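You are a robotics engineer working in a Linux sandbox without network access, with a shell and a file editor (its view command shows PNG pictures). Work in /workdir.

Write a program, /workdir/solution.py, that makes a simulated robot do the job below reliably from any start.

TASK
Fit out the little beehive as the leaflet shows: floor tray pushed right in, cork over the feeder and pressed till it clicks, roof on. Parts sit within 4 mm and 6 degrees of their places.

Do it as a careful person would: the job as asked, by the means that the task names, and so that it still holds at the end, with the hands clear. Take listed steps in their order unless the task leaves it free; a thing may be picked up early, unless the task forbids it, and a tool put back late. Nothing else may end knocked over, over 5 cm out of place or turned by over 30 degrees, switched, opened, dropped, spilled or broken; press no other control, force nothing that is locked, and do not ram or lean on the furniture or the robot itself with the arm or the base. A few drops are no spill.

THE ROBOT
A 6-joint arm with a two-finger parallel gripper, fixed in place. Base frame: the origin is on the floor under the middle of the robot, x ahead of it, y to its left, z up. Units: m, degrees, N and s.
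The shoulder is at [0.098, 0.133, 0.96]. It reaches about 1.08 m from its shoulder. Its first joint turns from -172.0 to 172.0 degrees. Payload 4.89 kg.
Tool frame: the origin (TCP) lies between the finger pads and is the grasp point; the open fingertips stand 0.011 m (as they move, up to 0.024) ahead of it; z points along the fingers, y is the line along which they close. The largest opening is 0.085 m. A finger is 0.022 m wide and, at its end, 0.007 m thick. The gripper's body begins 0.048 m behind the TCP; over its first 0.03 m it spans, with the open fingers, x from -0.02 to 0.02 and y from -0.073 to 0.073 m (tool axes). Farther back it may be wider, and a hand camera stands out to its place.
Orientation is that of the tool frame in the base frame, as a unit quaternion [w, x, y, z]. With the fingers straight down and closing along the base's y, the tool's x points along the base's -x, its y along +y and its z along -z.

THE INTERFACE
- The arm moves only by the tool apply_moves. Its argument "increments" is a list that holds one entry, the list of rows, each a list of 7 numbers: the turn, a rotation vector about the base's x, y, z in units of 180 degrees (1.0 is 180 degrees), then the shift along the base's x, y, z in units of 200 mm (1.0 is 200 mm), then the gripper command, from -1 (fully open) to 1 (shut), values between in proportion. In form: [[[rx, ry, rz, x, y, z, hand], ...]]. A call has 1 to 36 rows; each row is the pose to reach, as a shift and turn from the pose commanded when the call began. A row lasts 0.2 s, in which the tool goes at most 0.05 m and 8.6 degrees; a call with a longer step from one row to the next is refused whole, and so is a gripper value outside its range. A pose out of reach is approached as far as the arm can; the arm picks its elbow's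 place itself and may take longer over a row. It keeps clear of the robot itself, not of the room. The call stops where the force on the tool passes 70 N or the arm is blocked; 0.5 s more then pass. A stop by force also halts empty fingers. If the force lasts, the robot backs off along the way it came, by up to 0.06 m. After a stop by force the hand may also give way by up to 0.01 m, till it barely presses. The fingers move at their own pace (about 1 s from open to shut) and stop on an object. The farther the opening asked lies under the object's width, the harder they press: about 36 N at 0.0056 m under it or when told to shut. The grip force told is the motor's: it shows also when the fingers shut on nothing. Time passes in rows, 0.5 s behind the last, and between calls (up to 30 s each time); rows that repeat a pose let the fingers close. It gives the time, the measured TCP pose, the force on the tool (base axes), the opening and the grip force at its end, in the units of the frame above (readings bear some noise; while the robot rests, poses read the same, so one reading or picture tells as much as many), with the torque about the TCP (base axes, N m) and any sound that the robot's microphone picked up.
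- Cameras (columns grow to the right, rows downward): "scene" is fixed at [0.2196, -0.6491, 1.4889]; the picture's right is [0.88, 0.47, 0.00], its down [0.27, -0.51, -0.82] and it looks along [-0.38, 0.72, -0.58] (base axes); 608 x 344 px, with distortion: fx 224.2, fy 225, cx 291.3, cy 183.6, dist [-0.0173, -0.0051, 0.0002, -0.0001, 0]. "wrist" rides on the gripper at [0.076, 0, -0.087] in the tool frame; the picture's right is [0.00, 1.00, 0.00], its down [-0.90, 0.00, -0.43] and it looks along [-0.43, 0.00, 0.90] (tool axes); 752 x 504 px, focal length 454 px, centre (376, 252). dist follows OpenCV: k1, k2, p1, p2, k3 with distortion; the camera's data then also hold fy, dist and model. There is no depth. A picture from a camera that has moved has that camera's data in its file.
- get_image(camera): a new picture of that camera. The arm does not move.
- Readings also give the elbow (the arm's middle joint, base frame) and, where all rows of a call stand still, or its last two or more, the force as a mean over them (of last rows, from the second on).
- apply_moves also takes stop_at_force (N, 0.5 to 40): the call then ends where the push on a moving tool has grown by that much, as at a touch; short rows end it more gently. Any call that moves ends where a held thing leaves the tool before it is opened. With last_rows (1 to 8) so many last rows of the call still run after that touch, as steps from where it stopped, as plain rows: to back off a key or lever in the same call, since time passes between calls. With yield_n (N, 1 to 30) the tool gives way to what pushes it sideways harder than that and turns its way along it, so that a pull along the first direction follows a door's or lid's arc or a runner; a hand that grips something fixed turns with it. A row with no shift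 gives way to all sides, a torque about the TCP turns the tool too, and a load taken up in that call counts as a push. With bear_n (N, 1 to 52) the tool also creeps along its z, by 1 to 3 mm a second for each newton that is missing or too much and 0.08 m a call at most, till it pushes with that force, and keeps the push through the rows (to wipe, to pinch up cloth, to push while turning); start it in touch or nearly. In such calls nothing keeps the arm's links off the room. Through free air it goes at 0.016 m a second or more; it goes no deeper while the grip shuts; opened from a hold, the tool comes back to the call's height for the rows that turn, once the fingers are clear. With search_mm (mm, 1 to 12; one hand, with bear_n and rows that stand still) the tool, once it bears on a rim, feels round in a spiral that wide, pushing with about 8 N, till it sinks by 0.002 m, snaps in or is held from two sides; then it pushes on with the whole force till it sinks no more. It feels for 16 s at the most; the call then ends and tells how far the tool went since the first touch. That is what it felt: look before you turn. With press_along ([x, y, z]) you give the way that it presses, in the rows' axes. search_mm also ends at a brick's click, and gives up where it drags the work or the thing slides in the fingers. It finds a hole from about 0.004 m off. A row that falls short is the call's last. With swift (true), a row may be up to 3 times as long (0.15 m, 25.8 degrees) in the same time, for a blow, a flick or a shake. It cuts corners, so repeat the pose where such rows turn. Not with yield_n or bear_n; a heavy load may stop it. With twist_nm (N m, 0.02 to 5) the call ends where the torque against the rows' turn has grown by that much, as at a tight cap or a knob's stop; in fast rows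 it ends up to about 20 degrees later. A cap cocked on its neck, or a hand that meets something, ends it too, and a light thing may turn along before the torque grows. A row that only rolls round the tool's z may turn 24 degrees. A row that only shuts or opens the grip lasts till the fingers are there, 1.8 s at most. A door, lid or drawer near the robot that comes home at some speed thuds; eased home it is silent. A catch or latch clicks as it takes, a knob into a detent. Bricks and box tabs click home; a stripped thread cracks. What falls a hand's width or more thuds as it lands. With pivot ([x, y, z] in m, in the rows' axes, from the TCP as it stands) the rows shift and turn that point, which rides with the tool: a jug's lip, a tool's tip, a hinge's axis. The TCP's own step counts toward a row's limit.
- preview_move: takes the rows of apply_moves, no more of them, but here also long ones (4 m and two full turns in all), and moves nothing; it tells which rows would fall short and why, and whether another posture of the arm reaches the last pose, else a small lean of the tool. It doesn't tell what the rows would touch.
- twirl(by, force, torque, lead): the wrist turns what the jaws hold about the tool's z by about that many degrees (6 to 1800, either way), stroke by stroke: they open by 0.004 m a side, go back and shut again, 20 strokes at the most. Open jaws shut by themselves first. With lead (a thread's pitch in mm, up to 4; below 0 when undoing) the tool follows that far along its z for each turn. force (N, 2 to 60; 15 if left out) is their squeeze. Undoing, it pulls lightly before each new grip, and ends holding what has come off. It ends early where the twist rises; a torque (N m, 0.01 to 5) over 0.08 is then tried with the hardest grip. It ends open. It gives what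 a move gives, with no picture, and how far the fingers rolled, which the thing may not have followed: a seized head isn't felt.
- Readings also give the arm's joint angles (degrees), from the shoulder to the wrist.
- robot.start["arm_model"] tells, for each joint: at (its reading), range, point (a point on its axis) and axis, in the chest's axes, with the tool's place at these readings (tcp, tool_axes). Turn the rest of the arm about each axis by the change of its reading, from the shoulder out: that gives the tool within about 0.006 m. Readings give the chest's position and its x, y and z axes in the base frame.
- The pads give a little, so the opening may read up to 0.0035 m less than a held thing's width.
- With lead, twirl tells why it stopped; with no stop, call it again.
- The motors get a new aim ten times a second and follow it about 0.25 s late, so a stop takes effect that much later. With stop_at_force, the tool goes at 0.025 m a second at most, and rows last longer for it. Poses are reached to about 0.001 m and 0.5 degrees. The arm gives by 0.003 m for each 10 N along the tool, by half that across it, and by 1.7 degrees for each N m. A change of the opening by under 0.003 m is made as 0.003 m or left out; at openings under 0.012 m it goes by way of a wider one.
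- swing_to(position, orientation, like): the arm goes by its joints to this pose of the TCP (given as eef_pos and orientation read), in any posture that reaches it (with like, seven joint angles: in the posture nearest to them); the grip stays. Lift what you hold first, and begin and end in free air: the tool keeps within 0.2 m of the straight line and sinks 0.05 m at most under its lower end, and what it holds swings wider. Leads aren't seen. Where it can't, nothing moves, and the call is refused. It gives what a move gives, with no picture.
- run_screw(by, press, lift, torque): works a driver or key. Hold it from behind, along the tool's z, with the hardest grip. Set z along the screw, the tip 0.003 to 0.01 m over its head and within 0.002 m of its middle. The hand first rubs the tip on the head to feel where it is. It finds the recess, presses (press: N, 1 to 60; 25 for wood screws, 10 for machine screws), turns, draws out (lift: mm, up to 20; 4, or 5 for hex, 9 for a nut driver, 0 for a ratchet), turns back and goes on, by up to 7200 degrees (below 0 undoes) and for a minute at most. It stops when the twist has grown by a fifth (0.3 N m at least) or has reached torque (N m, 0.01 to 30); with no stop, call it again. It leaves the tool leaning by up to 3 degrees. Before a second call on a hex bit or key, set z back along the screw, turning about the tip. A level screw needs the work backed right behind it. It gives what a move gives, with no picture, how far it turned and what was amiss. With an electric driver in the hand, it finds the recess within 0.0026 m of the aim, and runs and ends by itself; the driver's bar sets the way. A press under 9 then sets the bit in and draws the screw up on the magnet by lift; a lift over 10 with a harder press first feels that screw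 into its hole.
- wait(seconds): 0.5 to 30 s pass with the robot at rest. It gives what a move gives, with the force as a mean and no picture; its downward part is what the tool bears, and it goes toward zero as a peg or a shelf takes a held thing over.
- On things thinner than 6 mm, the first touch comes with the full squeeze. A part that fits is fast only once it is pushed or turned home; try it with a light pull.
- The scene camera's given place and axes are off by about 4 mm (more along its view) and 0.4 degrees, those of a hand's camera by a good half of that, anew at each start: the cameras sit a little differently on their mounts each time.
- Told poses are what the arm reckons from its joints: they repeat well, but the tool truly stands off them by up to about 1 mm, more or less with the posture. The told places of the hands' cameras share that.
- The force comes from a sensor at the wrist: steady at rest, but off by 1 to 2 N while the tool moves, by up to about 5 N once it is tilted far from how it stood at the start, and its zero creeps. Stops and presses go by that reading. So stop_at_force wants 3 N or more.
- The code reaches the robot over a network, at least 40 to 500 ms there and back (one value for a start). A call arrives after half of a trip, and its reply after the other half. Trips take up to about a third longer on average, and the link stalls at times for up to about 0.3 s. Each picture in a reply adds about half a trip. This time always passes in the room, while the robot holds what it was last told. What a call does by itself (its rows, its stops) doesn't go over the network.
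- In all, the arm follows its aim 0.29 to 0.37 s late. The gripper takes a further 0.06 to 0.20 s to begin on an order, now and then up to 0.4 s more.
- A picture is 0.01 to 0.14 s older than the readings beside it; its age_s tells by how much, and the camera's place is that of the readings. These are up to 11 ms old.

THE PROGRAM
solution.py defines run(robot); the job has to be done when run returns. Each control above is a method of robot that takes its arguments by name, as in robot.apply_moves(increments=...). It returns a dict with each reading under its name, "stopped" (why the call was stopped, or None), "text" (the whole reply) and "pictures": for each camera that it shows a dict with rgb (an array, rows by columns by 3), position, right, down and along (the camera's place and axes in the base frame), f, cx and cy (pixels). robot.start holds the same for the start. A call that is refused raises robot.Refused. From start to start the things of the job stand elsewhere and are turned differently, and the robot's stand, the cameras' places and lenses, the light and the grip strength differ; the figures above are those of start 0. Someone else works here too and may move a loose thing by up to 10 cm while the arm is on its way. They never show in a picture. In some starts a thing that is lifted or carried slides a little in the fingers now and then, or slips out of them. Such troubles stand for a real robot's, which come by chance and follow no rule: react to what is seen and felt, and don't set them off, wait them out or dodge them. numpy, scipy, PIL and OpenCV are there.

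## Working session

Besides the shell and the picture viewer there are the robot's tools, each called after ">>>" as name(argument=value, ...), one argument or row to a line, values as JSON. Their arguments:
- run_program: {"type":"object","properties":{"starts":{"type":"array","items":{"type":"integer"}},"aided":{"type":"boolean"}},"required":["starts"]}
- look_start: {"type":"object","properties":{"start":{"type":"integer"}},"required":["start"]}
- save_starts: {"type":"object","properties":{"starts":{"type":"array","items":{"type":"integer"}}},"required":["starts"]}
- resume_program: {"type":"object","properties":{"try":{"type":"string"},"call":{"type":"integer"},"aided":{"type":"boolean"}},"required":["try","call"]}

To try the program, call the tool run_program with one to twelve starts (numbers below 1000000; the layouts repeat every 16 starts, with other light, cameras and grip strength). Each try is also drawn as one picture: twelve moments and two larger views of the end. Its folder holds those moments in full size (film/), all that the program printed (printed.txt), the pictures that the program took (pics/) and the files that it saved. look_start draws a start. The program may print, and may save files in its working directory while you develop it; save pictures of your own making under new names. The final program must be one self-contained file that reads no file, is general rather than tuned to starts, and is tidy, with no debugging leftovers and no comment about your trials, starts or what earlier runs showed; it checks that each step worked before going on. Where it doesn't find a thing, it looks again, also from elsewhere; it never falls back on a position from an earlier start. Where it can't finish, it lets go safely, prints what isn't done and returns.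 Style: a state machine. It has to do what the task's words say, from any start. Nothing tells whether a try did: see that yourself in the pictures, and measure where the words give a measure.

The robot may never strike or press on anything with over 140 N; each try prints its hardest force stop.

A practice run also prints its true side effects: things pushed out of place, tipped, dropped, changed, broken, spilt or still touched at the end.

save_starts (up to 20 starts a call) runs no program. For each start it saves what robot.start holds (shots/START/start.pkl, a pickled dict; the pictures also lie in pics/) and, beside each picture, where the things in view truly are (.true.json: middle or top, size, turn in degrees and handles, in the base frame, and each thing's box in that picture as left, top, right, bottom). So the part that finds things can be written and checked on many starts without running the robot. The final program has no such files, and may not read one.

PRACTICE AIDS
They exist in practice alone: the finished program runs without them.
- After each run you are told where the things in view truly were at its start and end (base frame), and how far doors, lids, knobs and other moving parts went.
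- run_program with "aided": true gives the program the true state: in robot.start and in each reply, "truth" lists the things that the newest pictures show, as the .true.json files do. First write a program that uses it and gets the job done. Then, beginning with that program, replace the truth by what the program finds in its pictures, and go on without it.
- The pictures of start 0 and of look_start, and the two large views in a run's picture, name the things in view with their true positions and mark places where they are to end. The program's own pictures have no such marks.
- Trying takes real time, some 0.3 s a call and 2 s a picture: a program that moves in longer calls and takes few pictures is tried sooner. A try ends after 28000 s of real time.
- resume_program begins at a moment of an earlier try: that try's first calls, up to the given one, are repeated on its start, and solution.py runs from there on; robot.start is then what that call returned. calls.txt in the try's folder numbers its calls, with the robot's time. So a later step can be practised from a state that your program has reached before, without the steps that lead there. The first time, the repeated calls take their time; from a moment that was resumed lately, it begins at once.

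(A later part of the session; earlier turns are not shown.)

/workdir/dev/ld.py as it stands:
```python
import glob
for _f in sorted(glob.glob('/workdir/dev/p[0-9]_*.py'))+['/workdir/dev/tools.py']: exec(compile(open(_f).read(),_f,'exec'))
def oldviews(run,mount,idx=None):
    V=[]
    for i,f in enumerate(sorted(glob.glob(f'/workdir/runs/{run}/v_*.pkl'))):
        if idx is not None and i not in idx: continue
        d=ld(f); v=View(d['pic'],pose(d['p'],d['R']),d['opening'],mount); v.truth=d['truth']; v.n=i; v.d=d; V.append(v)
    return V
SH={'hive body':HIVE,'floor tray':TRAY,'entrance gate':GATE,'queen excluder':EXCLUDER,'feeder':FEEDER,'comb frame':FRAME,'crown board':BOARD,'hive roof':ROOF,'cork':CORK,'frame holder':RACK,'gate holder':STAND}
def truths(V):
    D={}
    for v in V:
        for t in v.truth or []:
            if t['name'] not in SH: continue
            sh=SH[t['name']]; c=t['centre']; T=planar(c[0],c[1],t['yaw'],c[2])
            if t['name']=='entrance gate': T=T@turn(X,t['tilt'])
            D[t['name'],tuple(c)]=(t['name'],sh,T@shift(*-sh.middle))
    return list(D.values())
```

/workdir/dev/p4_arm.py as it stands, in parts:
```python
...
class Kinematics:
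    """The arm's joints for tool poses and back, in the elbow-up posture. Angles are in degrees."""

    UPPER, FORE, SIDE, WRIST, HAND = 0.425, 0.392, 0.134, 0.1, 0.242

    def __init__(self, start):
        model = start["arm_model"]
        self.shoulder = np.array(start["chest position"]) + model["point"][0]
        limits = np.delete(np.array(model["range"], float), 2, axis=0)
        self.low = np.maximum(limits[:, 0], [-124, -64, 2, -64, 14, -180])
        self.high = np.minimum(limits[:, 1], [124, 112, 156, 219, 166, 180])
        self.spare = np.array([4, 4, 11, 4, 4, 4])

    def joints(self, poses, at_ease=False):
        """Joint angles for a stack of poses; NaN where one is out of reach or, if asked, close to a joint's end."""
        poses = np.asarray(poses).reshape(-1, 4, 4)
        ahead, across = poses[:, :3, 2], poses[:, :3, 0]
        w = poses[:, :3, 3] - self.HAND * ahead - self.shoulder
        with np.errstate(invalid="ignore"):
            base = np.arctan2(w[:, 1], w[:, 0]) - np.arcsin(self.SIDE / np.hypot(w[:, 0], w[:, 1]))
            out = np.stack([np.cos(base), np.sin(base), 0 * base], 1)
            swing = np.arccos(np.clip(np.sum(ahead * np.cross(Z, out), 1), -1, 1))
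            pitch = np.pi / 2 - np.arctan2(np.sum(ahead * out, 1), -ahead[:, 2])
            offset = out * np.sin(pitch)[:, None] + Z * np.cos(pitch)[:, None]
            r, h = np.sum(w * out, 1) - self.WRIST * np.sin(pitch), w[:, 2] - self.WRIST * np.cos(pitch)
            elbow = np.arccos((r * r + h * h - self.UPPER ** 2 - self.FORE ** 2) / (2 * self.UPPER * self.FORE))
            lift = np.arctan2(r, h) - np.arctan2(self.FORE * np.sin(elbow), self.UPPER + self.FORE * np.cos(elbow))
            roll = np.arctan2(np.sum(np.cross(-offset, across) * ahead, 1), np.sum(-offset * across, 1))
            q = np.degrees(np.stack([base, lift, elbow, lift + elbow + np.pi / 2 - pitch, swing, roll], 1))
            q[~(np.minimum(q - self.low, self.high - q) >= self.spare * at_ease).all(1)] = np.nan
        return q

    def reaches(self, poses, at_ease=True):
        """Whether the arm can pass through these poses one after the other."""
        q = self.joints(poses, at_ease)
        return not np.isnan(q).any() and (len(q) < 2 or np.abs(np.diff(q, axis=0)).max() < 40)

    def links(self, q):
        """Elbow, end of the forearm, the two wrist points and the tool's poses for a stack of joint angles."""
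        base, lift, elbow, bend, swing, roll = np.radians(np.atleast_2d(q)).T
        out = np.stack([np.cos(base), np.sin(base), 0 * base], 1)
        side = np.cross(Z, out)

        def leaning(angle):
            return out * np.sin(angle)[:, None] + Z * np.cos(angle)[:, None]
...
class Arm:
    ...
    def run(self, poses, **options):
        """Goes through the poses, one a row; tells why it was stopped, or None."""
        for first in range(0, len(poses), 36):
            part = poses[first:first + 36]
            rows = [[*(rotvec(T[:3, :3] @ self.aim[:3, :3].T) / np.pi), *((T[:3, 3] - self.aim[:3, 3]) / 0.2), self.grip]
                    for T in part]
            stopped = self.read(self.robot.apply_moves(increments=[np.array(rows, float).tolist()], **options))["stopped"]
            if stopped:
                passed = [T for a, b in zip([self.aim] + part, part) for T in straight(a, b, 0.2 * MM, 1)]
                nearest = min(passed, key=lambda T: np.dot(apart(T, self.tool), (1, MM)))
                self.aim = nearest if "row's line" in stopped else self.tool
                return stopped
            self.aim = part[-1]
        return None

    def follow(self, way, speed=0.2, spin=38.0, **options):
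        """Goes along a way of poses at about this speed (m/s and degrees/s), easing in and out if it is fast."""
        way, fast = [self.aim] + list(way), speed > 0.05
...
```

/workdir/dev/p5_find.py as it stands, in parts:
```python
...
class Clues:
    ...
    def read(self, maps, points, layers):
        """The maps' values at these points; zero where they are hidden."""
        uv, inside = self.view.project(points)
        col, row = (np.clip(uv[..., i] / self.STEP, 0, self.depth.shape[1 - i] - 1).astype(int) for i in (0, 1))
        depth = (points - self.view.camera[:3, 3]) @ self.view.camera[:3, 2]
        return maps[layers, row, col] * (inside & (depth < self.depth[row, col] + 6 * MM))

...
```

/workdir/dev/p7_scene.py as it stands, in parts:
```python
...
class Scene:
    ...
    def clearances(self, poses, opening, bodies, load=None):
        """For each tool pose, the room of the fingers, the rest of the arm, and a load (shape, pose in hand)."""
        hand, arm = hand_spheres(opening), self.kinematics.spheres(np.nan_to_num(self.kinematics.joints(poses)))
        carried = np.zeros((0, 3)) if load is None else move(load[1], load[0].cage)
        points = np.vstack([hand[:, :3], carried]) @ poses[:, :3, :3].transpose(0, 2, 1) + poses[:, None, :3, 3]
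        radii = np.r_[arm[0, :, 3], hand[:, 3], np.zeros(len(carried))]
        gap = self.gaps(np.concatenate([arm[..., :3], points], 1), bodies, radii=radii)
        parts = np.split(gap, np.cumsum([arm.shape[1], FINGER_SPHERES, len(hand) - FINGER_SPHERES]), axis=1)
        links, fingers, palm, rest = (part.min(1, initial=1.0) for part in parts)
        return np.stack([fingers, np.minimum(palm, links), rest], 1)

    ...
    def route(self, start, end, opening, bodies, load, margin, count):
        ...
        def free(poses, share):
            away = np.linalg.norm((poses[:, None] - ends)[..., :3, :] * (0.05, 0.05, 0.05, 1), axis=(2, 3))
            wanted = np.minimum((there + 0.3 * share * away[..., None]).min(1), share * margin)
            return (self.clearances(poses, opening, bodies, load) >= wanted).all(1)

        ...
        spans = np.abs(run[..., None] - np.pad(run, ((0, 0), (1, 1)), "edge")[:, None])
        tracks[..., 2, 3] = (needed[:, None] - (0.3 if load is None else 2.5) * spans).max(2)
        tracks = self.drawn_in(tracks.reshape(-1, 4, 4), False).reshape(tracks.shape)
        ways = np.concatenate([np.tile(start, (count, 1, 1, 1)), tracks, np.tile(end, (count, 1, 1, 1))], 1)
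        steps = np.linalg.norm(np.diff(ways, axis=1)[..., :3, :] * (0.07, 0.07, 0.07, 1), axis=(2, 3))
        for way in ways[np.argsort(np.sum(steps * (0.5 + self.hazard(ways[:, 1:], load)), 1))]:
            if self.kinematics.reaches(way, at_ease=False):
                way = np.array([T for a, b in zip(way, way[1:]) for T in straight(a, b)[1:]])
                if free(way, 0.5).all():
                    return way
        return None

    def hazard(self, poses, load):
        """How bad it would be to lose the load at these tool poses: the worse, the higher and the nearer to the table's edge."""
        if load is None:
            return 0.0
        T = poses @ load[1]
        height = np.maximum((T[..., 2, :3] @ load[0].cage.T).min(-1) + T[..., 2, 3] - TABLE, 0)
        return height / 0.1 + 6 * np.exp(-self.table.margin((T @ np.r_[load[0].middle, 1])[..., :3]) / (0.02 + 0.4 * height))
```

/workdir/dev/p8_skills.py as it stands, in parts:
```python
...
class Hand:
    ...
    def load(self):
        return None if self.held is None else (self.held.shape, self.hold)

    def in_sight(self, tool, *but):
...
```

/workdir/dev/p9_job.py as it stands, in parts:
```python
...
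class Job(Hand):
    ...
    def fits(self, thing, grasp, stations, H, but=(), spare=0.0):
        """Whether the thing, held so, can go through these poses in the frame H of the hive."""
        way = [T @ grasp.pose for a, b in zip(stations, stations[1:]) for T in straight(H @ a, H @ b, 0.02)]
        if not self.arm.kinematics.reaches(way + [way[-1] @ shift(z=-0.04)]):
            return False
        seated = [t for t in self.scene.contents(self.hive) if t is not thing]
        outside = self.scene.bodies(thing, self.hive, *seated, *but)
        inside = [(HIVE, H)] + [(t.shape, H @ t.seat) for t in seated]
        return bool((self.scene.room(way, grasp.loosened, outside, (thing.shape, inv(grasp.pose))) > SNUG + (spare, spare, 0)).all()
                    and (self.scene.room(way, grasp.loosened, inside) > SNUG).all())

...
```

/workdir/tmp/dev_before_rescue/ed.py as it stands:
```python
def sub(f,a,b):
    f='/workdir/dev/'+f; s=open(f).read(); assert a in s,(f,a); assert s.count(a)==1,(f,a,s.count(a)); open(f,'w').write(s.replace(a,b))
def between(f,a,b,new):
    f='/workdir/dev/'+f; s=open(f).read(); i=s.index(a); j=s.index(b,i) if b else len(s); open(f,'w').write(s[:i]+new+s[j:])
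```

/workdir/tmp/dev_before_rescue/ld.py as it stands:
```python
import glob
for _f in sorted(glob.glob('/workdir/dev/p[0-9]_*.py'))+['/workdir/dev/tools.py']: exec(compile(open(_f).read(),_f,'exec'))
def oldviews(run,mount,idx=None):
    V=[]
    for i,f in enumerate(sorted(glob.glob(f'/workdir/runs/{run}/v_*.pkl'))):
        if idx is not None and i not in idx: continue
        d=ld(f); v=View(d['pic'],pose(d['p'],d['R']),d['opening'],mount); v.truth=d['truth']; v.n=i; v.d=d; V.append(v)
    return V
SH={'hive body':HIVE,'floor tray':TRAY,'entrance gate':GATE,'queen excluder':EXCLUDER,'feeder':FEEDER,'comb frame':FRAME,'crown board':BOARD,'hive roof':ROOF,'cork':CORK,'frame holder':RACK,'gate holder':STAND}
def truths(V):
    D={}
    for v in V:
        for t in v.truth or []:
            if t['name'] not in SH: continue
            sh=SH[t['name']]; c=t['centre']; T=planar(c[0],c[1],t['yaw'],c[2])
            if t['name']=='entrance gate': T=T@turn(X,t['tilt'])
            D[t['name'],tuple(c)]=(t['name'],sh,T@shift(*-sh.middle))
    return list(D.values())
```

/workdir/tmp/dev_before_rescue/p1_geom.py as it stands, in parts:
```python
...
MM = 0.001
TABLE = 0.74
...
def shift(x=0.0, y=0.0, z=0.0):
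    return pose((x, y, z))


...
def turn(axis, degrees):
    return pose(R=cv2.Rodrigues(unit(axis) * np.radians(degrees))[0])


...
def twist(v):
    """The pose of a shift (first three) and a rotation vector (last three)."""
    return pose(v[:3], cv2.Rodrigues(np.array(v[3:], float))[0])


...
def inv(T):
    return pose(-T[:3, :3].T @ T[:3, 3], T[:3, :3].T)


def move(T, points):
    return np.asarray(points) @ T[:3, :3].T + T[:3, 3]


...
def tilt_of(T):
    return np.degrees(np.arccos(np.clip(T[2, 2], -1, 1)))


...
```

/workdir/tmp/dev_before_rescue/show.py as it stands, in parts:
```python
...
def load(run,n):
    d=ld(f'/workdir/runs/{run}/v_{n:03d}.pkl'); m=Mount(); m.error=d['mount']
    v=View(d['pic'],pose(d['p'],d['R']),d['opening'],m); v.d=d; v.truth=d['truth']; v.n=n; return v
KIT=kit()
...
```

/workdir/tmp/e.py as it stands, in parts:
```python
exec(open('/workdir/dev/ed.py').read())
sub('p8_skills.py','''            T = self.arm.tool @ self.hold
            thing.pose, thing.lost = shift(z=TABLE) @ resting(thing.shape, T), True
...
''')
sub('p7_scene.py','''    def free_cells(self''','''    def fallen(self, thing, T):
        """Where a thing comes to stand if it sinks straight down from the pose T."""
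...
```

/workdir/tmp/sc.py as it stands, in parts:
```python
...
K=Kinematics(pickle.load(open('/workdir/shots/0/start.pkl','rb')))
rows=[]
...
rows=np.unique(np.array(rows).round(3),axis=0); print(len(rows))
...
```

>>> resume_program(
  try="025_start58",
  call=316,
  aided=true,
)

```text
start 58: the program ran to its end; ended at 982 s after 26 calls; force stops 0; side effects: nuc tray on the floor; nuc frame is still touched; picture: runs/026_start58/film.png
truly, at the start (base frame, m): hive body middle [0.664, 0.239, 0.813], turned -148.0 degrees; floor tray middle [0.37, 0.413, 0.754], turned 82.0 degrees; entrance gate middle [0.939, -0.197, 0.745], turned 45.0 degrees; queen excluder middle [0.806, -0.08, 0.803], turned -46.0 degrees; feeder middle [0.198, 0.514, 0.792], turned -97.0 degrees; comb frame middle [0.688, 0.042, 0.798], turned -46.0 degrees; comb frame middle [0.717, 0.012, 0.798], turned -46.0 degrees; comb frame middle [0.746, -0.018, 0.798], turned -46.0 degrees; comb frame middle [0.776, -0.048, 0.798], turned -46.0 degrees; crown board middle [0.552, 0.514, 0.751], turned -49.0 degrees; hive roof middle [1.028, 0.071, 0.778], turned -117.0 degrees; cork middle [0.859, -0.144, 0.75], turned 111.0 degrees
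truly, at the end (base frame, m): hive body middle [0.316, 0.36, 0.813], turned 0.0 degrees; entrance gate middle [0.939, -0.197, 0.745], turned 45.0 degrees; queen excluder middle [0.806, -0.08, 0.803], turned -46.0 degrees; feeder middle [0.398, 0.375, 0.818], turned 180.0 degrees; comb frame middle [0.336, 0.376, 0.827], turned 180.0 degrees; comb frame middle [0.3, 0.376, 0.827], turned 0.0 degrees; comb frame middle [0.264, 0.376, 0.827], turned 0.0 degrees; comb frame middle [0.541, 0.383, 0.89], turned -108.0 degrees; crown board middle [0.55, 0.52, 0.751], turned -49.0 degrees; hive roof middle [1.028, 0.071, 0.778], turned -117.0 degrees; cork middle [0.859, -0.144, 0.75], turned 111.0 degrees; leaflet middle [0.889, 0.467, 0.873], turned -51.0 degrees; beeswax cake middle [0.608, 0.849, 0.755], turned -45.0 degrees
0 954.4 [0.9668, 0.1001, 0.8999] [0.6, 58.5, 0.0, 43.5, 118.1, 100.5, 42.7] [1.0, 0.6, 0.6] None [('hive ', [0.672, 0.208, 0.813]), ('floor', [0.38, 0.41, 0.754])]
3 956.7 [0.9252, 0.1253, 0.9516] [2.2, 49.5, 0.0, 53.0, 119.0, 100.1, 41.4] [1.6, -0.4, -0.1] None [('hive ', [0.672, 0.208, 0.813]), ('floor', [0.38, 0.41, 0.754])]
6 958.9 [0.8619, 0.1749, 0.9531] [6.0, 41.2, 0.0, 67.9, 126.1, 100.4, 40.6] [8.1, -2.6, 3.4] None [('hive ', [0.634, 0.228, 0.813]), ('floor', [0.38, 0.41, 0.754])]
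9 961.1 [0.8, 0.2298, 0.9534] [10.7, 35.2, 0.0, 78.2, 130.3, 100.7, 41.0] [8.8, -3.6, 3.3] None [('hive ', [0.569, 0.264, 0.813]), ('floor', [0.38, 0.41, 0.754])]
12 963.4 [0.7396, 0.2865, 0.9532] [16.0, 30.7, 0.0, 85.6, 132.9, 100.9, 42.5] [9.9, -4.4, 3.6] None [('hive ', [0.506, 0.301, 0.813]), ('floor', [0.358, 0.423, 0.754])]
15 965.7 [0.6792, 0.3431, 0.9534] [22.0, 27.2, 0.0, 91.1, 134.8, 101.5, 43.9] [11.0, -3.7, 4.8] None [('hive ', [0.446, 0.334, 0.813]), ('floor', [0.287, 0.44, 0.754])]
18 967.9 [0.6176, 0.396, 0.9435] [28.3, 25.2, 0.0, 95.5, 136.5, 102.0, 45.7] [11.2, -1.7, 4.0] None [('hive ', [0.383, 0.36, 0.813]), ('floor', [0.213, 0.447, 0.754])]
21 970.1 [0.5896, 0.4165, 0.8712] [31.4, 31.3, 0.0, 95.2, 134.9, 102.8, 38.9] [9.0, 1.2, 1.9] None [('hive ', [0.348, 0.366, 0.813]), ('floor', [0.174, 0.446, 0.754])]
24 972.4 [0.568, 0.4298, 0.8319] [34.0, 37.0, 0.0, 88.5, 122.3, 104.8, 25.2] [7.3, 2.4, -1.3] None [('hive ', [0.326, 0.362, 0.813]), ('floor', [0.149, 0.439, 0.754])]
27 974.5 [0.5478, 0.4389, 0.8308] [36.2, 41.2, 0.0, 79.2, 104.9, 106.4, 10.3] [6.2, 3.1, -1.5] thud [('hive ', [0.316, 0.36, 0.813]), ('floor', [-0.296, 0.184, 0.107])]
30 976.8 [0.5291, 0.443, 0.8309] [38.1, 46.3, 0.0, 69.7, 88.7, 107.9, -4.4] [1.8, 3.6, 0.2] None [('hive ', [0.316, 0.36, 0.813]), ('floor', [-0.308, 0.107, 0.014])]
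33 979.0 [0.5126, 0.4426, 0.8489] [39.7, 50.8, 0.0, 60.1, 72.0, 109.9, -19.1] [0.8, 3.9, -0.1] None [('hive ', [0.316, 0.36, 0.813]), ('floor', [-0.308, 0.107, 0.014])]
36 981.2 [0.4974, 0.4371, 0.8608] [41.1, 55.7, 0.0, 52.0, 57.5, 112.4, -34.0] [0.9, 3.2, 0.4] None [('hive ', [0.316, 0.36, 0.813]), ('floor', [-0.308, 0.107, 0.014])]
```

```bash
cd /workdir/runs/026_start58; ls . film; python3 - <<'E'
import cv2,numpy as np
ims=[cv2.resize(cv2.imread(f's{i:02d}.png')[60:260,220:520],None,fx=2.2,fy=2.2,interpolation=cv2.INTER_CUBIC) for i in (3,6,12,18)]
cv2.imwrite('/workdir/tmp/o.png',np.vstack([np.hstack(ims[:2]),np.hstack(ims[2:])]))
E
```

```text
.:
calls.txt
film
film.png
pics
printed.txt
s00.png
s03.png
s06.png
s09.png
s12.png
s15.png
s18.png
s21.png
s24.png
s27.png
s30.png
s33.png
s36.png
solution.py

film:
00_0s.png
01_67s.png
02_123s.png
03_184s.png
04_288s.png
05_424s.png
06_677s.png
07_945s.png
08_962s.png
09_968s.png
10_977s.png
11_982s.png
```

View /workdir/tmp/o.png

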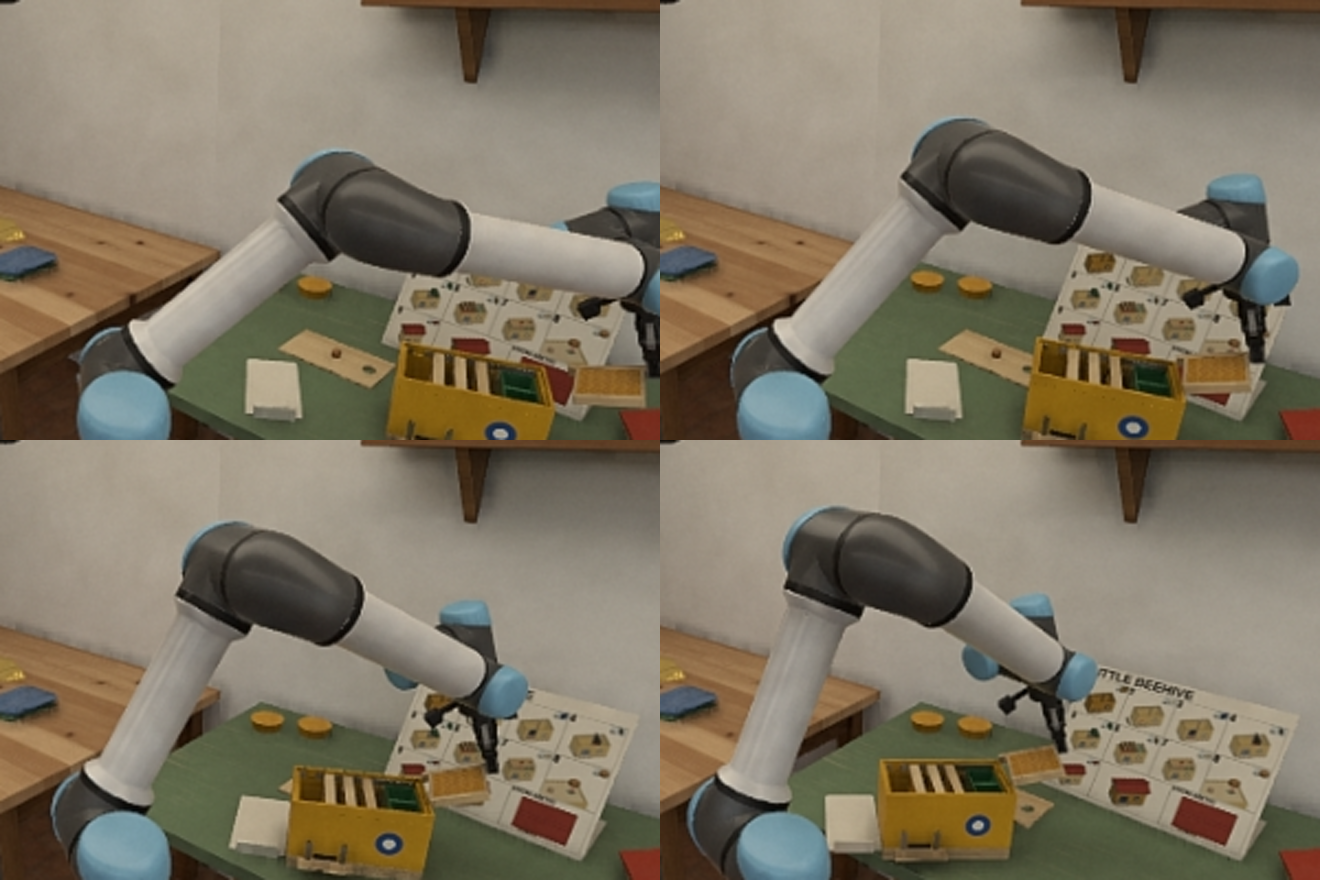

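```bash
cd /workdir
f(){ sed -n "/STATE put the $2 in/,/RESULT put the $2 in/p" runs/025_start$1/log.txt | grep -v "settle\|refit \(hive\|roof\|rack\|gate\|cork\|crown\|floor\|feeder\)\|near 0.[5-9]\|sight\|hold " | cut -c1-135; }; echo 48; f 48 "frame 4"; echo 51; f 51 "frame 1" | head -70
```

```text
48
#334 v110 t957 STATE put the frame 4 in
#334 v110 t957 grasp frame 4 [0.0 0.0 118.4|127.3 127.3 0.0] 0.175 [ 0.   -0.    0.09]
#337 v111 t964 refit frame 4 [0.4 -0.4 -0.6|0.0 0.0 -0.0] 0.9349 100
#341 v112 t970 grip frame 4 0.018 44 [ 0.1  -0.37  0.63]
#341 v112 t970 draw out [0.0 0.0 40.0|0.0 0.0 0.0]
#345 v113 t980    reply  [0.  0.  0.5] {'heard': 'thud'}
#347 v113 t983 DROP frame_4 114 118 [745.7 255.6 907.9|0.1 -0.0 57.2]
#347 v113 t983 TROUBLE the frame 4 slipped out of the fingers
#348 v113 t986 STATE put the frame 4 in
#358 v117 t1011 anyhow frame 4 0.9788 [730.8 251.9 780.7|98.9 -53.8 123.1] 0.531 1022 2.659e-05
#364 v120 t1044 anyhow frame 4 1.198 [731.0 251.7 780.1|98.7 -54.4 123.6] 0.4696 2026 0.000267
#364 v120 t1044 found frame 4 [731.0 251.7 780.1|98.7 -54.4 123.6]
#368 v122 t1077 TROUBLE the frame 4 can't be taken
#369 v122 t1084 STATE put the frame 4 in
#373 v124 t1093 TROUBLE the frame 4 can't be taken
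#374 v124 t1100 STATE put the frame 4 in
#378 v126 t1108 TROUBLE the frame 4 can't be taken
#379 v126 t1115 RESULT put the frame 4 in False 3
51
#158 v59 t435 STATE put the frame 1 in
#158 v59 t435 grasp frame 1 [0.0 -12.2 113.6|-110.4 -110.4 -29.6] 0.5236 [-0.033 -0.03   0.078]
#161 v60 t441 refit frame 1 [-0.0 -0.7 0.8|0.2 0.2 0.0] 0.907 94
#165 v61 t448 grip frame 1 0.018 30.9 [-1.69 -1.31  0.06]
#165 v61 t448 draw out [0.0 0.0 35.0|0.0 0.0 0.0]
#169 v62 t456    reply  [-0.4 -1.3 -0.5] {'heard': 'thud'}
#171 v62 t459 DROP frame_1 63 67 [788.8 -17.7 862.6|0.1 -0.0 -44.1]
#171 v62 t459 TROUBLE the frame 1 slipped out of the fingers
#172 v62 t463 STATE put the frame 1 in
#181 v66 t482 anyhow frame 1 0.6086 [835.9 22.4 790.8|-77.1 31.5 -36.7] 0.5153 921 0.004037
#187 v69 t511 anyhow frame 1 0.7367 [875.7 62.3 743.9|-4.3 -9.7 134.7] 0.4173 1737 -0.002975
#187 v69 t511 found frame 1 [875.7 62.3 743.9|-4.3 -9.7 134.7]
#191 v71 t541 grasp frame 1 [0.0 0.0 111.4|127.3 127.3 0.0] 0 [-0.009 -0.009  0.089]
#194 v72 t547 refit frame 1 [1.0 1.0 1.5|4.2 -0.4 0.1] 0.6809 121
#194 v72 t547 grasp frame 1 [0.0 0.0 111.4|127.3 127.3 0.0] 0 [-0.004 -0.005  0.09 ]
#196 v73 t549 refit frame 1 [0.4 0.8 -0.1|-1.5 -0.2 0.0] 0.644 100
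#200 v74 t556 grip frame 1 0.018 31.3 [-0.64 -0.88  0.92]
#200 v74 t556 draw out [0.0 0.0 25.0|0.0 0.0 0.0]
#202 v75 t558 slid frame 1 0.5454 68 [-1.4 0.8 2.0|0.1 -2.6 -0.0]
#202 v75 t558 slid frame 1 0.6736 87 [-10.1 -0.2 -1.3|4.3 -2.3 0.2]
#207 v76 t570 lowered frame 1 [-0.4 -0.8 104.6|-0.0 -0.1 -0.2]
#214 v77 t580 lowered frame 1 [-0.1 -0.3 104.5|-0.0 -0.1 0.1]
#216 v78 t581 slid frame 1 0.597 88 [0.2 -0.3 -1.2|0.1 -0.1 0.3]
#218 v78 t586 lowered frame 1 [-1.7 -0.6 105.2|0.0 0.3 0.0]
#224 v79 t595 lowered frame 1 [0.6 0.7 105.3|0.2 -0.0 0.0]
#233 v80 t608 lowered frame 1 [-1.0 0.3 105.2|-0.2 0.3 0.3]
#235 v81 t610 slid frame 1 0.6688 84 [0.6 -0.3 -1.0|-0.1 -0.0 0.4]
#240 v81 t619 lowered frame 1 [0.6 -0.9 105.7|0.0 -0.2 0.2]
#241 v81 t620 TROUBLE the frame 1 doesn't go in
#246 v81 t634 STATE put the frame 1 in
#251 v83 t643 grasp frame 1 [0.0 -6.3 113.4|-119.3 -119.3 -15.7] 0.2618 [0.011 0.01  0.089]
#254 v84 t648 refit frame 1 [9.2 1.5 -4.6|0.5 0.1 0.6] 0.7063 147
#254 v84 t648 grasp frame 1 [0.0 -6.3 113.4|-119.3 -119.3 -15.7] 0.2618 [0.011 0.011 0.089]
#256 v85 t650 refit frame 1 [-4.2 2.1 0.4|-3.7 2.7 -0.4] 0.7412 143
#256 v85 t650 grasp frame 1 [0.0 -6.3 113.4|-119.3 -119.3 -15.7] 0.2618 [0.004 0.01  0.089]
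#258 v86 t653 refit frame 1 [-4.9 1.7 -0.3|0.8 2.8 0.1] 0.7595 145
#262 v87 t660 grip frame 1 0.0184 30.6 [-0.44 -0.82 -0.22]
#262 v87 t660 draw out [0.0 0.0 25.0|0.0 0.0 0.0]
#264 v88 t662 slid frame 1 0.7773 54 [-0.6 0.4 2.0|-0.1 -1.3 0.1]
#266 v89 t666 slid frame 1 0.7227 75 [1.8 -0.6 -4.4|-5.7 -4.8 -1.5]
#270 v90 t674 lowered frame 1 [-0.0 0.3 104.1|0.0 -0.0 -0.1]
#279 v91 t686 lowered frame 1 [-0.1 0.1 103.9|-0.1 0.1 0.2]
#283 v92 t692 lowered frame 1 [-0.6 -0.8 103.2|-0.1 0.0 0.1]
#287 v93 t698 lowered frame 1 [0.7 -0.1 103.3|-0.1 -0.0 0.1]
#294 v94 t708 lowered frame 1 [-0.8 1.6 103.1|0.3 0.0 -0.2]
#303 v95 t721 lowered frame 1 [1.1 -0.3 102.3|-0.0 -0.0 -0.2]
#304 v95 t722 TROUBLE the frame 1 doesn't go in
#309 v95 t735 STATE put the frame 1 in
#314 v97 t744 grasp frame 1 [0.0 -6.3 113.4|-119.3 -119.3 -15.7] 0.2618 [0.002 0.013 0.089]
#317 v98 t750 refit frame 1 [-14.4 5.8 -8.6|-2.0 0.4 2.4] 0.6448 139
#317 v98 t750 grasp frame 1 [0.0 -12.2 113.6|-110.4 -110.4 -29.6] 0.5236 [0.015 0.029 0.084]
#319 v99 t753 refit frame 1 [0.6 8.3 0.7|0.7 -0.4 -0.2] 0.6437 94
#319 v99 t753 grasp frame 1 [0.0 -12.2 113.6|-110.4 -110.4 -29.6] 0.5236 [0.016 0.029 0.084]
#321 v100 t755 refit frame 1 [0.6 1.2 -0.9|0.5 -0.2 0.1] 0.6374 94
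#325 v101 t762 grip frame 1 0.0184 31.1 [-0.22 -0.87 -0.59]
#325 v101 t762 draw out [0.0 0.0 25.0|0.0 0.0 0.0]
#327 v102 t764 slid frame 1 0.7889 51 [-0.5 0.1 0.5|-0.2 0.2 0.2]
#332 v103 t774 lowered frame 1 [0.1 0.2 103.3|0.2 -0.2 0.1]
#336 v104 t780 lowered frame 1 [0.2 0.3 103.6|0.2 -0.2 0.0]
#338 v105 t781 slid frame 1 0.7598 50 [1.7 0.2 -1.7|-0.3 -1.9 0.3]
#340 v105 t785 lowered frame 1 [-0.6 -0.6 103.7|0.1 0.1 -0.0]
#342 v106 t787 slid frame 1 0.7997 48 [0.4 -0.2 -0.7|-0.1 -0.4 -0.1]
#344 v106 t791 lowered frame 1 [1.5 1.0 103.2|0.3 -0.2 -0.1]
#350 v107 t800 lowered frame 1 [-0.9 0.7 103.7|-0.1 -0.0 -0.1]
#359 v108 t812 lowered frame 1 [0.6 -0.7 102.7|0.0 0.0 0.1]
#360 v108 t814 TROUBLE the frame 1 doesn't go in
#365 v108 t828 RESULT put the frame 1 in False 3
```

```bash
cd /workdir; cat dev/show.py | head -30; python3 dev/show.py 025_start51 69 70 73 75 76 77
```

```text
# show.py RUN n n n ... : program's pictures with the believed poses drawn in
exec(open('/workdir/dev/ld.py').read())
def load(run,n):
    d=ld(f'/workdir/runs/{run}/v_{n:03d}.pkl'); m=Mount(); m.error=d['mount']
    v=View(d['pic'],pose(d['p'],d['R']),d['opening'],m); v.d=d; v.truth=d['truth']; v.n=n; return v
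KIT=kit()
def believed(v,st=None):
    st=st or v.d['state']; out={n:(KIT[n].shape,T) for n,T in st['poses'].items() if T is not None and n in KIT}
    if st['held']: out[st['held']]=(KIT[st['held']].shape,v.tool@st['hold'])
    return out
if __name__=='__main__':
    run=sys.argv[1]; ims=[]; plain='-p' in sys.argv; ns=[int(a) for a in sys.argv[2:] if a!='-p']
    for n in ns:
        v=load(run,n); B=list(believed(v).values())
        im=v.rgb.copy() if plain else draw(v,B,1,others=B); cv2.putText(im,str(n),(5,22),0,0.8,(255,255,255),2); ims.append(im)
    g=grid(ims,2 if len(ims) in(2,4) else min(3,len(ims)))
    if g.shape[1]>1510: g=cv2.resize(g,None,fx=1510/g.shape[1],fy=1510/g.shape[1],interpolation=cv2.INTER_AREA)
    sv(g)
```

View /workdir/tmp/o.png

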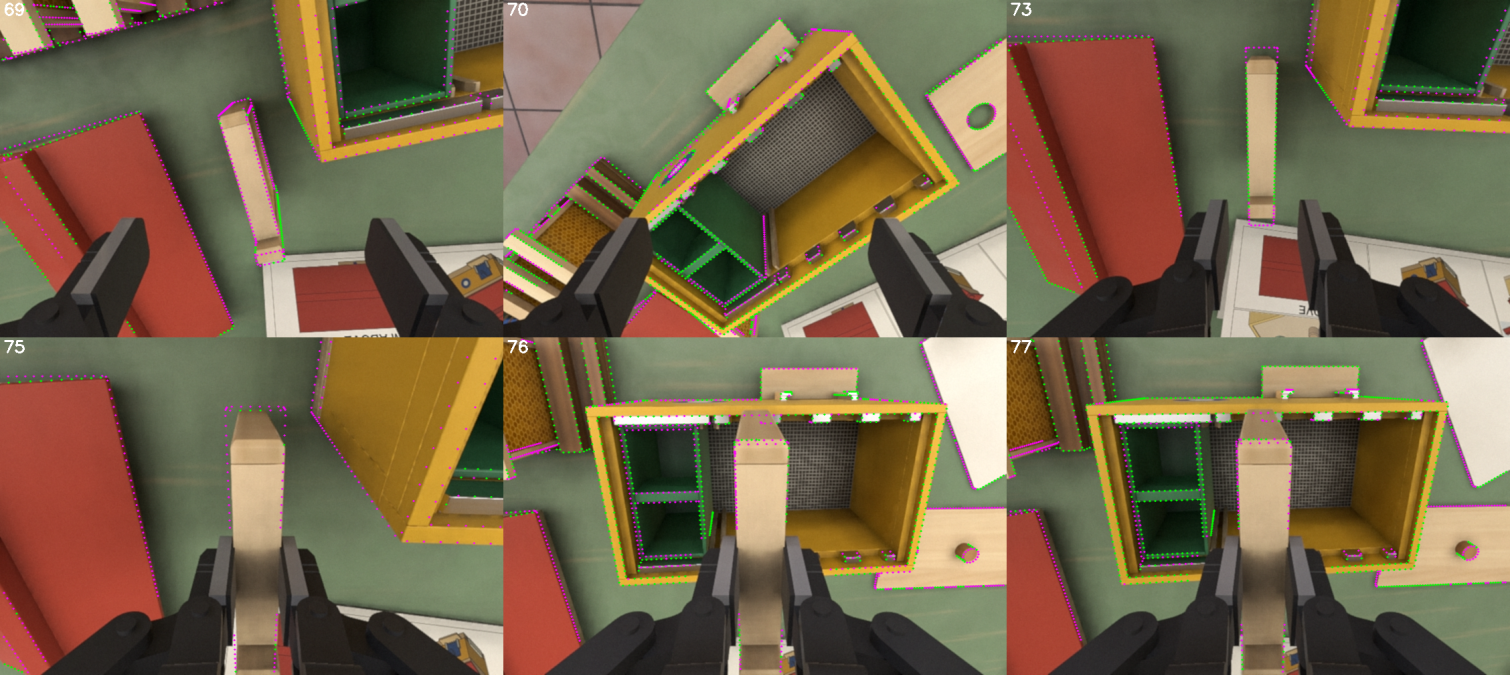

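```bash
cd /workdir; cat > tmp/fe.py <<'E'
exec(open('/workdir/dev/show.py').read().split("if __name__")[0])
import re
NAME={'frame':'comb frame','feede':'feeder','gate':'entrance gate','crown':'crown board','cork':'cork','roof':'hive roof','floor':'floor tray','exclu':'queen excluder','hive':'hive body'}
for f in sorted(glob.glob('/workdir/runs/'+sys.argv[1]+'/log.txt')):
    run=f.split('/')[-2]; last=None
    for l in open(f):
        m=re.match(r'#\d+ v(\d+) t\d+ anyhow (.*?) ([\d.-]+) \[(.*?)\|(.*?)\] ([\d.]+) (\d+) (\S+)',l)
        if m: last=m
        m2=re.match(r'#\d+ v(\d+) t\d+ found (.*?) \[(.*?)\|(.*?)\]',l)
        if m2:
            n=int(m2[1]); th=KIT[m2[2]]; T=twist(np.r_[np.array(m2[3].split(),float)*MM,np.radians(np.array(m2[4].split(),float))]); mid=move(T,th.shape.middle)
            ts=[t for k in range(n-2,n+1) for t in load(run,k).truth if t['name']==NAME[m2[2][:5]]]
            t=min(ts,key=lambda t:np.linalg.norm(t['centre']-mid)) if ts else None
            print(run[4:],n,m2[2],'score',last and last[3],'match',last and last[6],'err %.1f'%(np.linalg.norm(t['centre']-mid)*1000) if t else None,'tilt',round(tilt_of(T)),t and t.get('tilt'),'z',round((mid[2]-TABLE)*1000))
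E
python3 tmp/fe.py '02[45]*'
```

```text
start50 26 feeder score 1.126 match 0.6354 err 0.5 tilt 89 90 z 30
start50 48 frame 1 score 1.022 match 0.5108 err 1.4 tilt 88 87 z 35
start50 62 frame 1 score 1.058 match 0.4735 err 0.7 tilt 91 90 z 27
start50 72 frame 1 score 1.103 match 0.4846 err 0.8 tilt 79 79 z 26
start50 88 frame 2 score 0.8755 match 0.6792 err 0.7 tilt 6 6 z 55
start50 115 frame 3 score 1.062 match 0.5407 err 0.6 tilt 35 35 z 63
start50 132 frame 4 score 1.094 match 0.5152 err 0.2 tilt 92 92 z 15
start48 18 hive score 1.089 match 0.6356 err 0.9 tilt 0 0 z 73
start48 36 feeder score 1.14 match 0.5837 err 1.2 tilt 90 90 z 28
start48 59 frame 1 score 1.202 match 0.4918 err 1.8 tilt 111 111 z 30
start48 86 frame 2 score 0.9401 match 0.6025 err 0.8 tilt 0 0 z 78
start48 103 frame 3 score 0.8301 match 0.5928 err 2.0 tilt 6 6 z 94
start48 120 frame 4 score 1.198 match 0.4696 err 0.7 tilt 84 84 z 45
start49 21 feeder score 0.9806 match 0.7177 err 1.0 tilt 13 13 z 62
start49 38 frame 1 score 0.9529 match 0.6071 err 0.8 tilt 37 37 z 177
start49 55 frame 2 score 0.939 match 0.48 err 1.5 tilt 81 81 z 147
start49 71 frame 3 score 0.7933 match 0.6127 err 1.7 tilt 43 43 z 154
start49 88 frame 4 score 0.7826 match 0.662 err 1.2 tilt 6 4 z 99
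start51 22 feeder score 0.9232 match 0.5287 err 2.5 tilt 90 0 z 56
start51 41 feeder score 1.098 match 0.4486 err 1.7 tilt 89 0 z 50
start51 53 feeder score 1.124 match 0.6593 err 0.4 tilt 0 0 z 52
start51 69 frame 1 score 0.7367 match 0.4173 err 1.1 tilt 8 82 z 53
start51 118 frame 2 score 0.8548 match 0.5585 err 1.3 tilt 1 0 z 79
start51 135 frame 3 score 0.8862 match 0.5844 err 1.4 tilt 0 0 z 79
start51 152 frame 4 score 0.8008 match 0.5719 err 1.6 tilt 6 6 z 192
start51 163 frame 4 score 0.7514 match 0.5095 err 1.8 tilt 0 0 z 100
start51 174 frame 4 score 0.7454 match 0.555 err 1.1 tilt 3 2 z 98
start52 25 feeder score 1.163 match 0.6069 err 1.0 tilt 42 42 z 160
start52 43 frame 1 score 1.021 match 0.4763 err 0.4 tilt 82 83 z 34
start53 22 feeder score 1.096 match 0.705 err 0.7 tilt 6 6 z 56
start53 39 frame 1 score 0.7883 match 0.61 err 1.4 tilt 1 0 z 50
start53 99 frame 2 score 0.6599 match 0.559 err 0.4 tilt 10 10 z 76
start53 115 frame 3 score 0.8688 match 0.5629 err 0.3 tilt 0 0 z 180
start55 25 feeder score 1.018 match 0.4733 err 2.9 tilt 89 0 z 195
start55 38 feeder score 0.9825 match 0.6006 err 1.0 tilt 0 0 z 52
start55 53 frame 1 score 1.067 match 0.4295 err 1.7 tilt 91 90 z 10
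start55 68 frame 2 score 0.8153 match 0.5451 err 1.6 tilt 0 0 z 78
start55 85 frame 3 score 0.8305 match 0.3949 err 2.8 tilt 91 90 z 39
start57 22 feeder score 0.9897 match 0.7439 err 0.5 tilt 0 0 z 58
start57 39 frame 1 score 1.064 match 0.4267 err 1.5 tilt 92 90 z 11
start57 65 frame 3 score 0.8346 match 0.5837 err 0.7 tilt 0 0 z 78
start57 81 frame 4 score 0.8369 match 0.6388 err 1.2 tilt 1 0 z 50
start58 25 feeder score 1.1 match 0.6844 err 1.7 tilt 0 0 z 52
start58 43 frame 1 score 0.8191 match 0.4214 err 2.5 tilt 91 90 z 39
start58 66 frame 2 score 0.858 match 0.5716 err 1.0 tilt 7 7 z 193
start58 83 frame 3 score 0.8956 match 0.562 err 1.1 tilt 0 0 z 78
start58 100 frame 4 score 1.162 match 0.4284 err 1.4 tilt 86 87 z 28
start58 125 hive score 0.7379 match 0.6255 err 1.0 tilt 0 0 z 73
start58 135 frame 4 score 1.041 match 0.4156 err 2.3 tilt 92 90 z 11
```

```bash
cd /workdir; python3 dev/show.py 025_start48 119 120 -p; cp tmp/o.png tmp/o1.png; python3 dev/show.py 025_start55 54 55 -p; cp tmp/o.png tmp/o2.png; grep -n "found frame 1" runs/025_start57/log.txt | head -2; python3 dev/show.py 025_start57 47 48 -p;  python3 -c "
import cv2,numpy as np
cv2.imwrite('tmp/o.png',cv2.resize(np.vstack([cv2.imread('tmp/'+f) for f in ('o1.png','o2.png','o.png')]),None,fx=0.75,fy=0.75,interpolation=cv2.INTER_AREA))"
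```

```text
78:#107 v39 t289 found frame 1 [820.4 175.3 752.1|-67.9 -72.7 -66.9]
```

View /workdir/tmp/o.png

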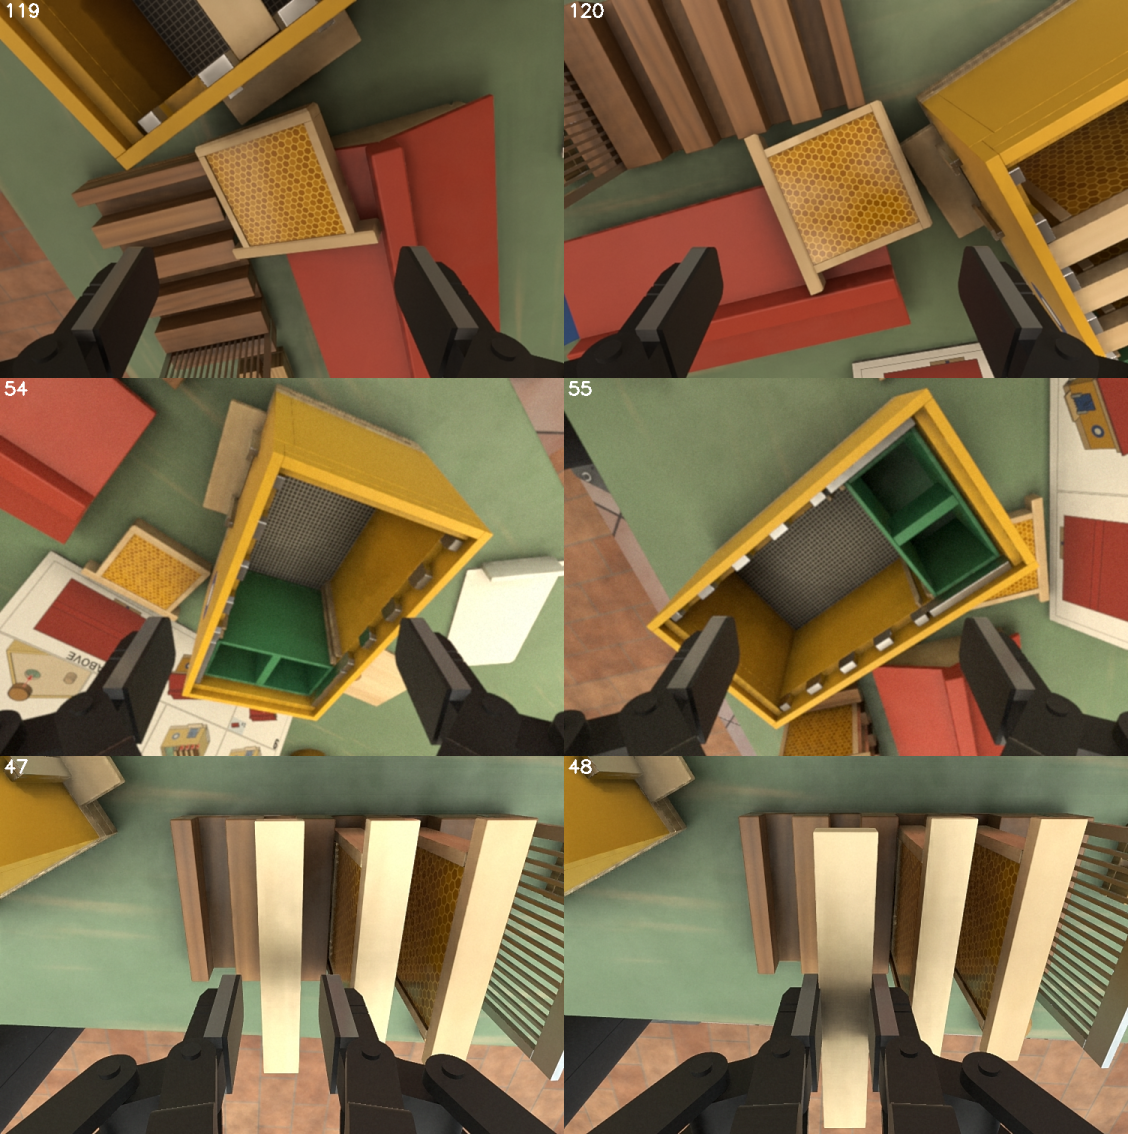

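```bash
cd /workdir; cp -r dev tmp/dev_2200; python3 - <<'E'
exec(open('dev/ed.py').read())
sub('p4_arm.py','''    UPPER, FORE, SIDE, WRIST, HAND = 0.425, 0.392, 0.134, 0.1, 0.242
''','''    UPPER, FORE, SIDE, WRIST, HAND = 0.425, 0.392, 0.134, 0.1, 0.242
    BULK = np.array([(0, 0, -195, 42), (0, 0, -125, 39), (82, 0, -100, 33), (0, -45, -55, 28), (0, 45, -55, 28),
                     (0, -42, 5, 14), (0, 42, 5, 14)]) * MM
''')
sub('p4_arm.py','''        """Joint angles for a stack of poses; NaN where one is out of reach or, if asked, close to a joint's end."""''',
'''        """Joint angles for a stack of poses; NaN where one is out of reach or, if asked, close to being so."""''')
sub('p4_arm.py','''            q[~(np.minimum(q - self.low, self.high - q) >= self.spare * at_ease).all(1)] = np.nan
        return q
''','''            q[~(np.minimum(q - self.low, self.high - q) >= self.spare * at_ease).all(1)] = np.nan
            q[self.own_gap(q) < 0.012 + 0.01 * at_ease] = np.nan
        return q

    def own_gap(self, q):
        """How far the hand is from the forearm, the upper arm and the robot's column."""
        knee, fore, first, _, poses = self.links(q)
        centres = self.BULK[:, :3] @ poses[:, :3, :3].transpose(0, 2, 1) + poses[:, None, :3, 3]
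        side, shoulder, gaps = first - fore, np.broadcast_to(self.shoulder, knee.shape), []
        for a, b, radius in ((knee, fore, 0.06), (shoulder + side, knee + side, 0.08), (shoulder - Z, shoulder, 0.13)):
            along, offsets = (b - a)[:, None], centres - a[:, None]
            t = np.clip(np.sum(offsets * along, 2) / np.sum(along * along, 2), 0, 1)
            gaps.append(np.linalg.norm(offsets - t[..., None] * along, axis=2) - self.BULK[:, 3] - radius)
        return np.min(gaps, (0, 2))
''')
sub('p4_arm.py','''                return stopped
            self.aim = part[-1]
''','''                return stopped
            if "out of reach" in self.reply["text"]:
                self.aim = self.tool
                return "out of reach"
            self.aim = part[-1]
''')
# load as points in the tool frame
sub('p7_scene.py','''        """For each tool pose, the room of the fingers, the rest of the arm, and a load (shape, pose in hand)."""''',
'''        """For each tool pose, the room of the fingers, the rest of the arm, and a load (points in the tool frame)."""''')
sub('p7_scene.py','''carried = np.zeros((0, 3)) if load is None else move(load[1], load[0].cage)''','''carried = np.zeros((0, 3)) if load is None else load''')
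between('p7_scene.py','''        T = poses @ load[1]
''',None,'''        height = np.maximum((poses[..., 2, :3] @ load.T).min(-1) + poses[..., 2, 3] - TABLE, 0)
        margin = self.table.margin((poses @ np.r_[load.mean(0), 1])[..., :3])
        return height / 0.1 + 6 * np.exp(-margin / (0.02 + 0.4 * height))
''')
sub('p7_scene.py','''                if free(way, 0.5).all():''','''                if self.kinematics.reaches(way, at_ease=False) and free(way, 0.5).all():''')
sub('p8_skills.py','''        return None if self.held is None else (self.held.shape, self.hold)
''','''        """Points of the tool frame that stand for what is held; if it is held far off its middle, it may sag."""
        if self.held is None:
            return None
        tip, lever = shift(z=0.015), move(self.hold, self.held.shape.middle) - 0.015 * Z
        sagging = abs(np.cross(lever, self.arm.aim[2, :3])[1]) > 0.03 and self.held.shape.radius < 0.1
        return np.vstack([move(tip @ turn(Y, angle) @ inv(tip) @ self.hold, self.held.shape.cage)
                          for angle in ((0, -18, 18, -36, 36) if sagging else (0,))])
''')
sub('p9_job.py','''outside, (thing.shape, inv(grasp.pose))) >''','''outside, move(inv(grasp.pose), thing.shape.cage)) >''')
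E
grep -n "load" dev/p8_skills.py dev/p9_job.py | cut -c1-170
cat > tmp/sc2.py <<'E'
exec(open('/workdir/tmp/sc.py').read().split("lim=[]")[0])
import time
g=K.own_gap(rows[:,:6]); np.set_printoptions(precision=3,suppress=True,linewidth=200)
print(np.mean(g<0.022),np.mean(g<0.012)); i=np.flatnonzero((g<0.022)&(g>0)); print(np.c_[g,rows][i][::8])
P=K.links(rows[:,:6])[-1]; t=time.time(); [K.joints(P[:8]) for _ in range(200)]; print((time.time()-t)/200)
E
python3 tmp/sc2.py
```

```text
dev/p8_skills.py:27:    def load(self):
dev/p8_skills.py:67:            way = self.scene.route(self.arm.aim, target, self.arm.opening, bodies, self.load, margin, count)
dev/p8_skills.py:163:    def check_load(self):
dev/p8_skills.py:255:            room = self.scene.clearances(way, self.arm.opening, bodies, self.load)
dev/p8_skills.py:263:        self.check_load()
dev/p9_job.py:147:        """How many of the hive's edge points that show from here past the load fix its place, in the weaker direction."""
dev/p9_job.py:152:        """Measures the hive from a place beside this pose, where the load doesn't hide it."""
dev/p9_job.py:156:                if self.scene.room([T], self.arm.opening, bodies, self.load).min() > 0.01:
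dev/p9_job.py:157:                    worth = min(self.sight_of_hive(T), 120) / (1 + 4 * radius + self.scene.hazard(T, self.load) / 3)
dev/p9_job.py:161:            self.check_load()
dev/p9_job.py:174:            self.check_load()
8052
0.03452558370591158 0.0284401390958768
[[   0.004   17.5     17.3    115.3    160.9    123.2    -44.4    220.    -130.       0.008]
 [   0.022   37.9     41.4     91.9    118.5    114.8    -56.1    230.    -120.       0.085]
 [   0.013   41.6     45.2    101.5    145.6    140.2    -88.6    260.     -80.       0.   ]
 [   0.003   43.      49.9     80.      87.6    125.6    -33.     200.    -140.       0.03 ]
 [   0.007   44.3     42.2    100.3    138.1    139.8    -84.4    260.     -90.       0.   ]
 [   0.008   45.1     53.5     72.3     82.5    123.9    -31.1    200.    -140.       0.01 ]
 [   0.011   47.1     53.9     62.8     71.3    123.1    -29.2    200.    -140.       0.085]
 [   0.004   47.7     54.1     79.7     57.9    131.6     -9.7    180.    -160.       0.06 ]
 [   0.014   48.9     58.9     52.8     65.6    121.8    -27.3    200.    -140.       0.03 ]
 [   0.007   50.      58.      77.6     48.2    130.5     -1.8    170.    -170.       0.085]
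 [   0.004   52.4     61.6     60.3     45.1    127.      -8.3    180.    -160.       0.085]
 [   0.014   71.4     63.5     54.3     54.     125.5     -8.9    180.    -160.       0.01 ]
 [   0.009   76.6     52.1     72.6     79.8    123.7    -30.2    200.    -140.       0.03 ]
 [   0.019   80.9     54.      71.5     78.6    120.4    -25.6    200.    -150.       0.03 ]
 [   0.007   93.6     73.7     37.7     21.8    141.2    -89.6    260.     -80.       0.036]]
0.0003136444091796875
```

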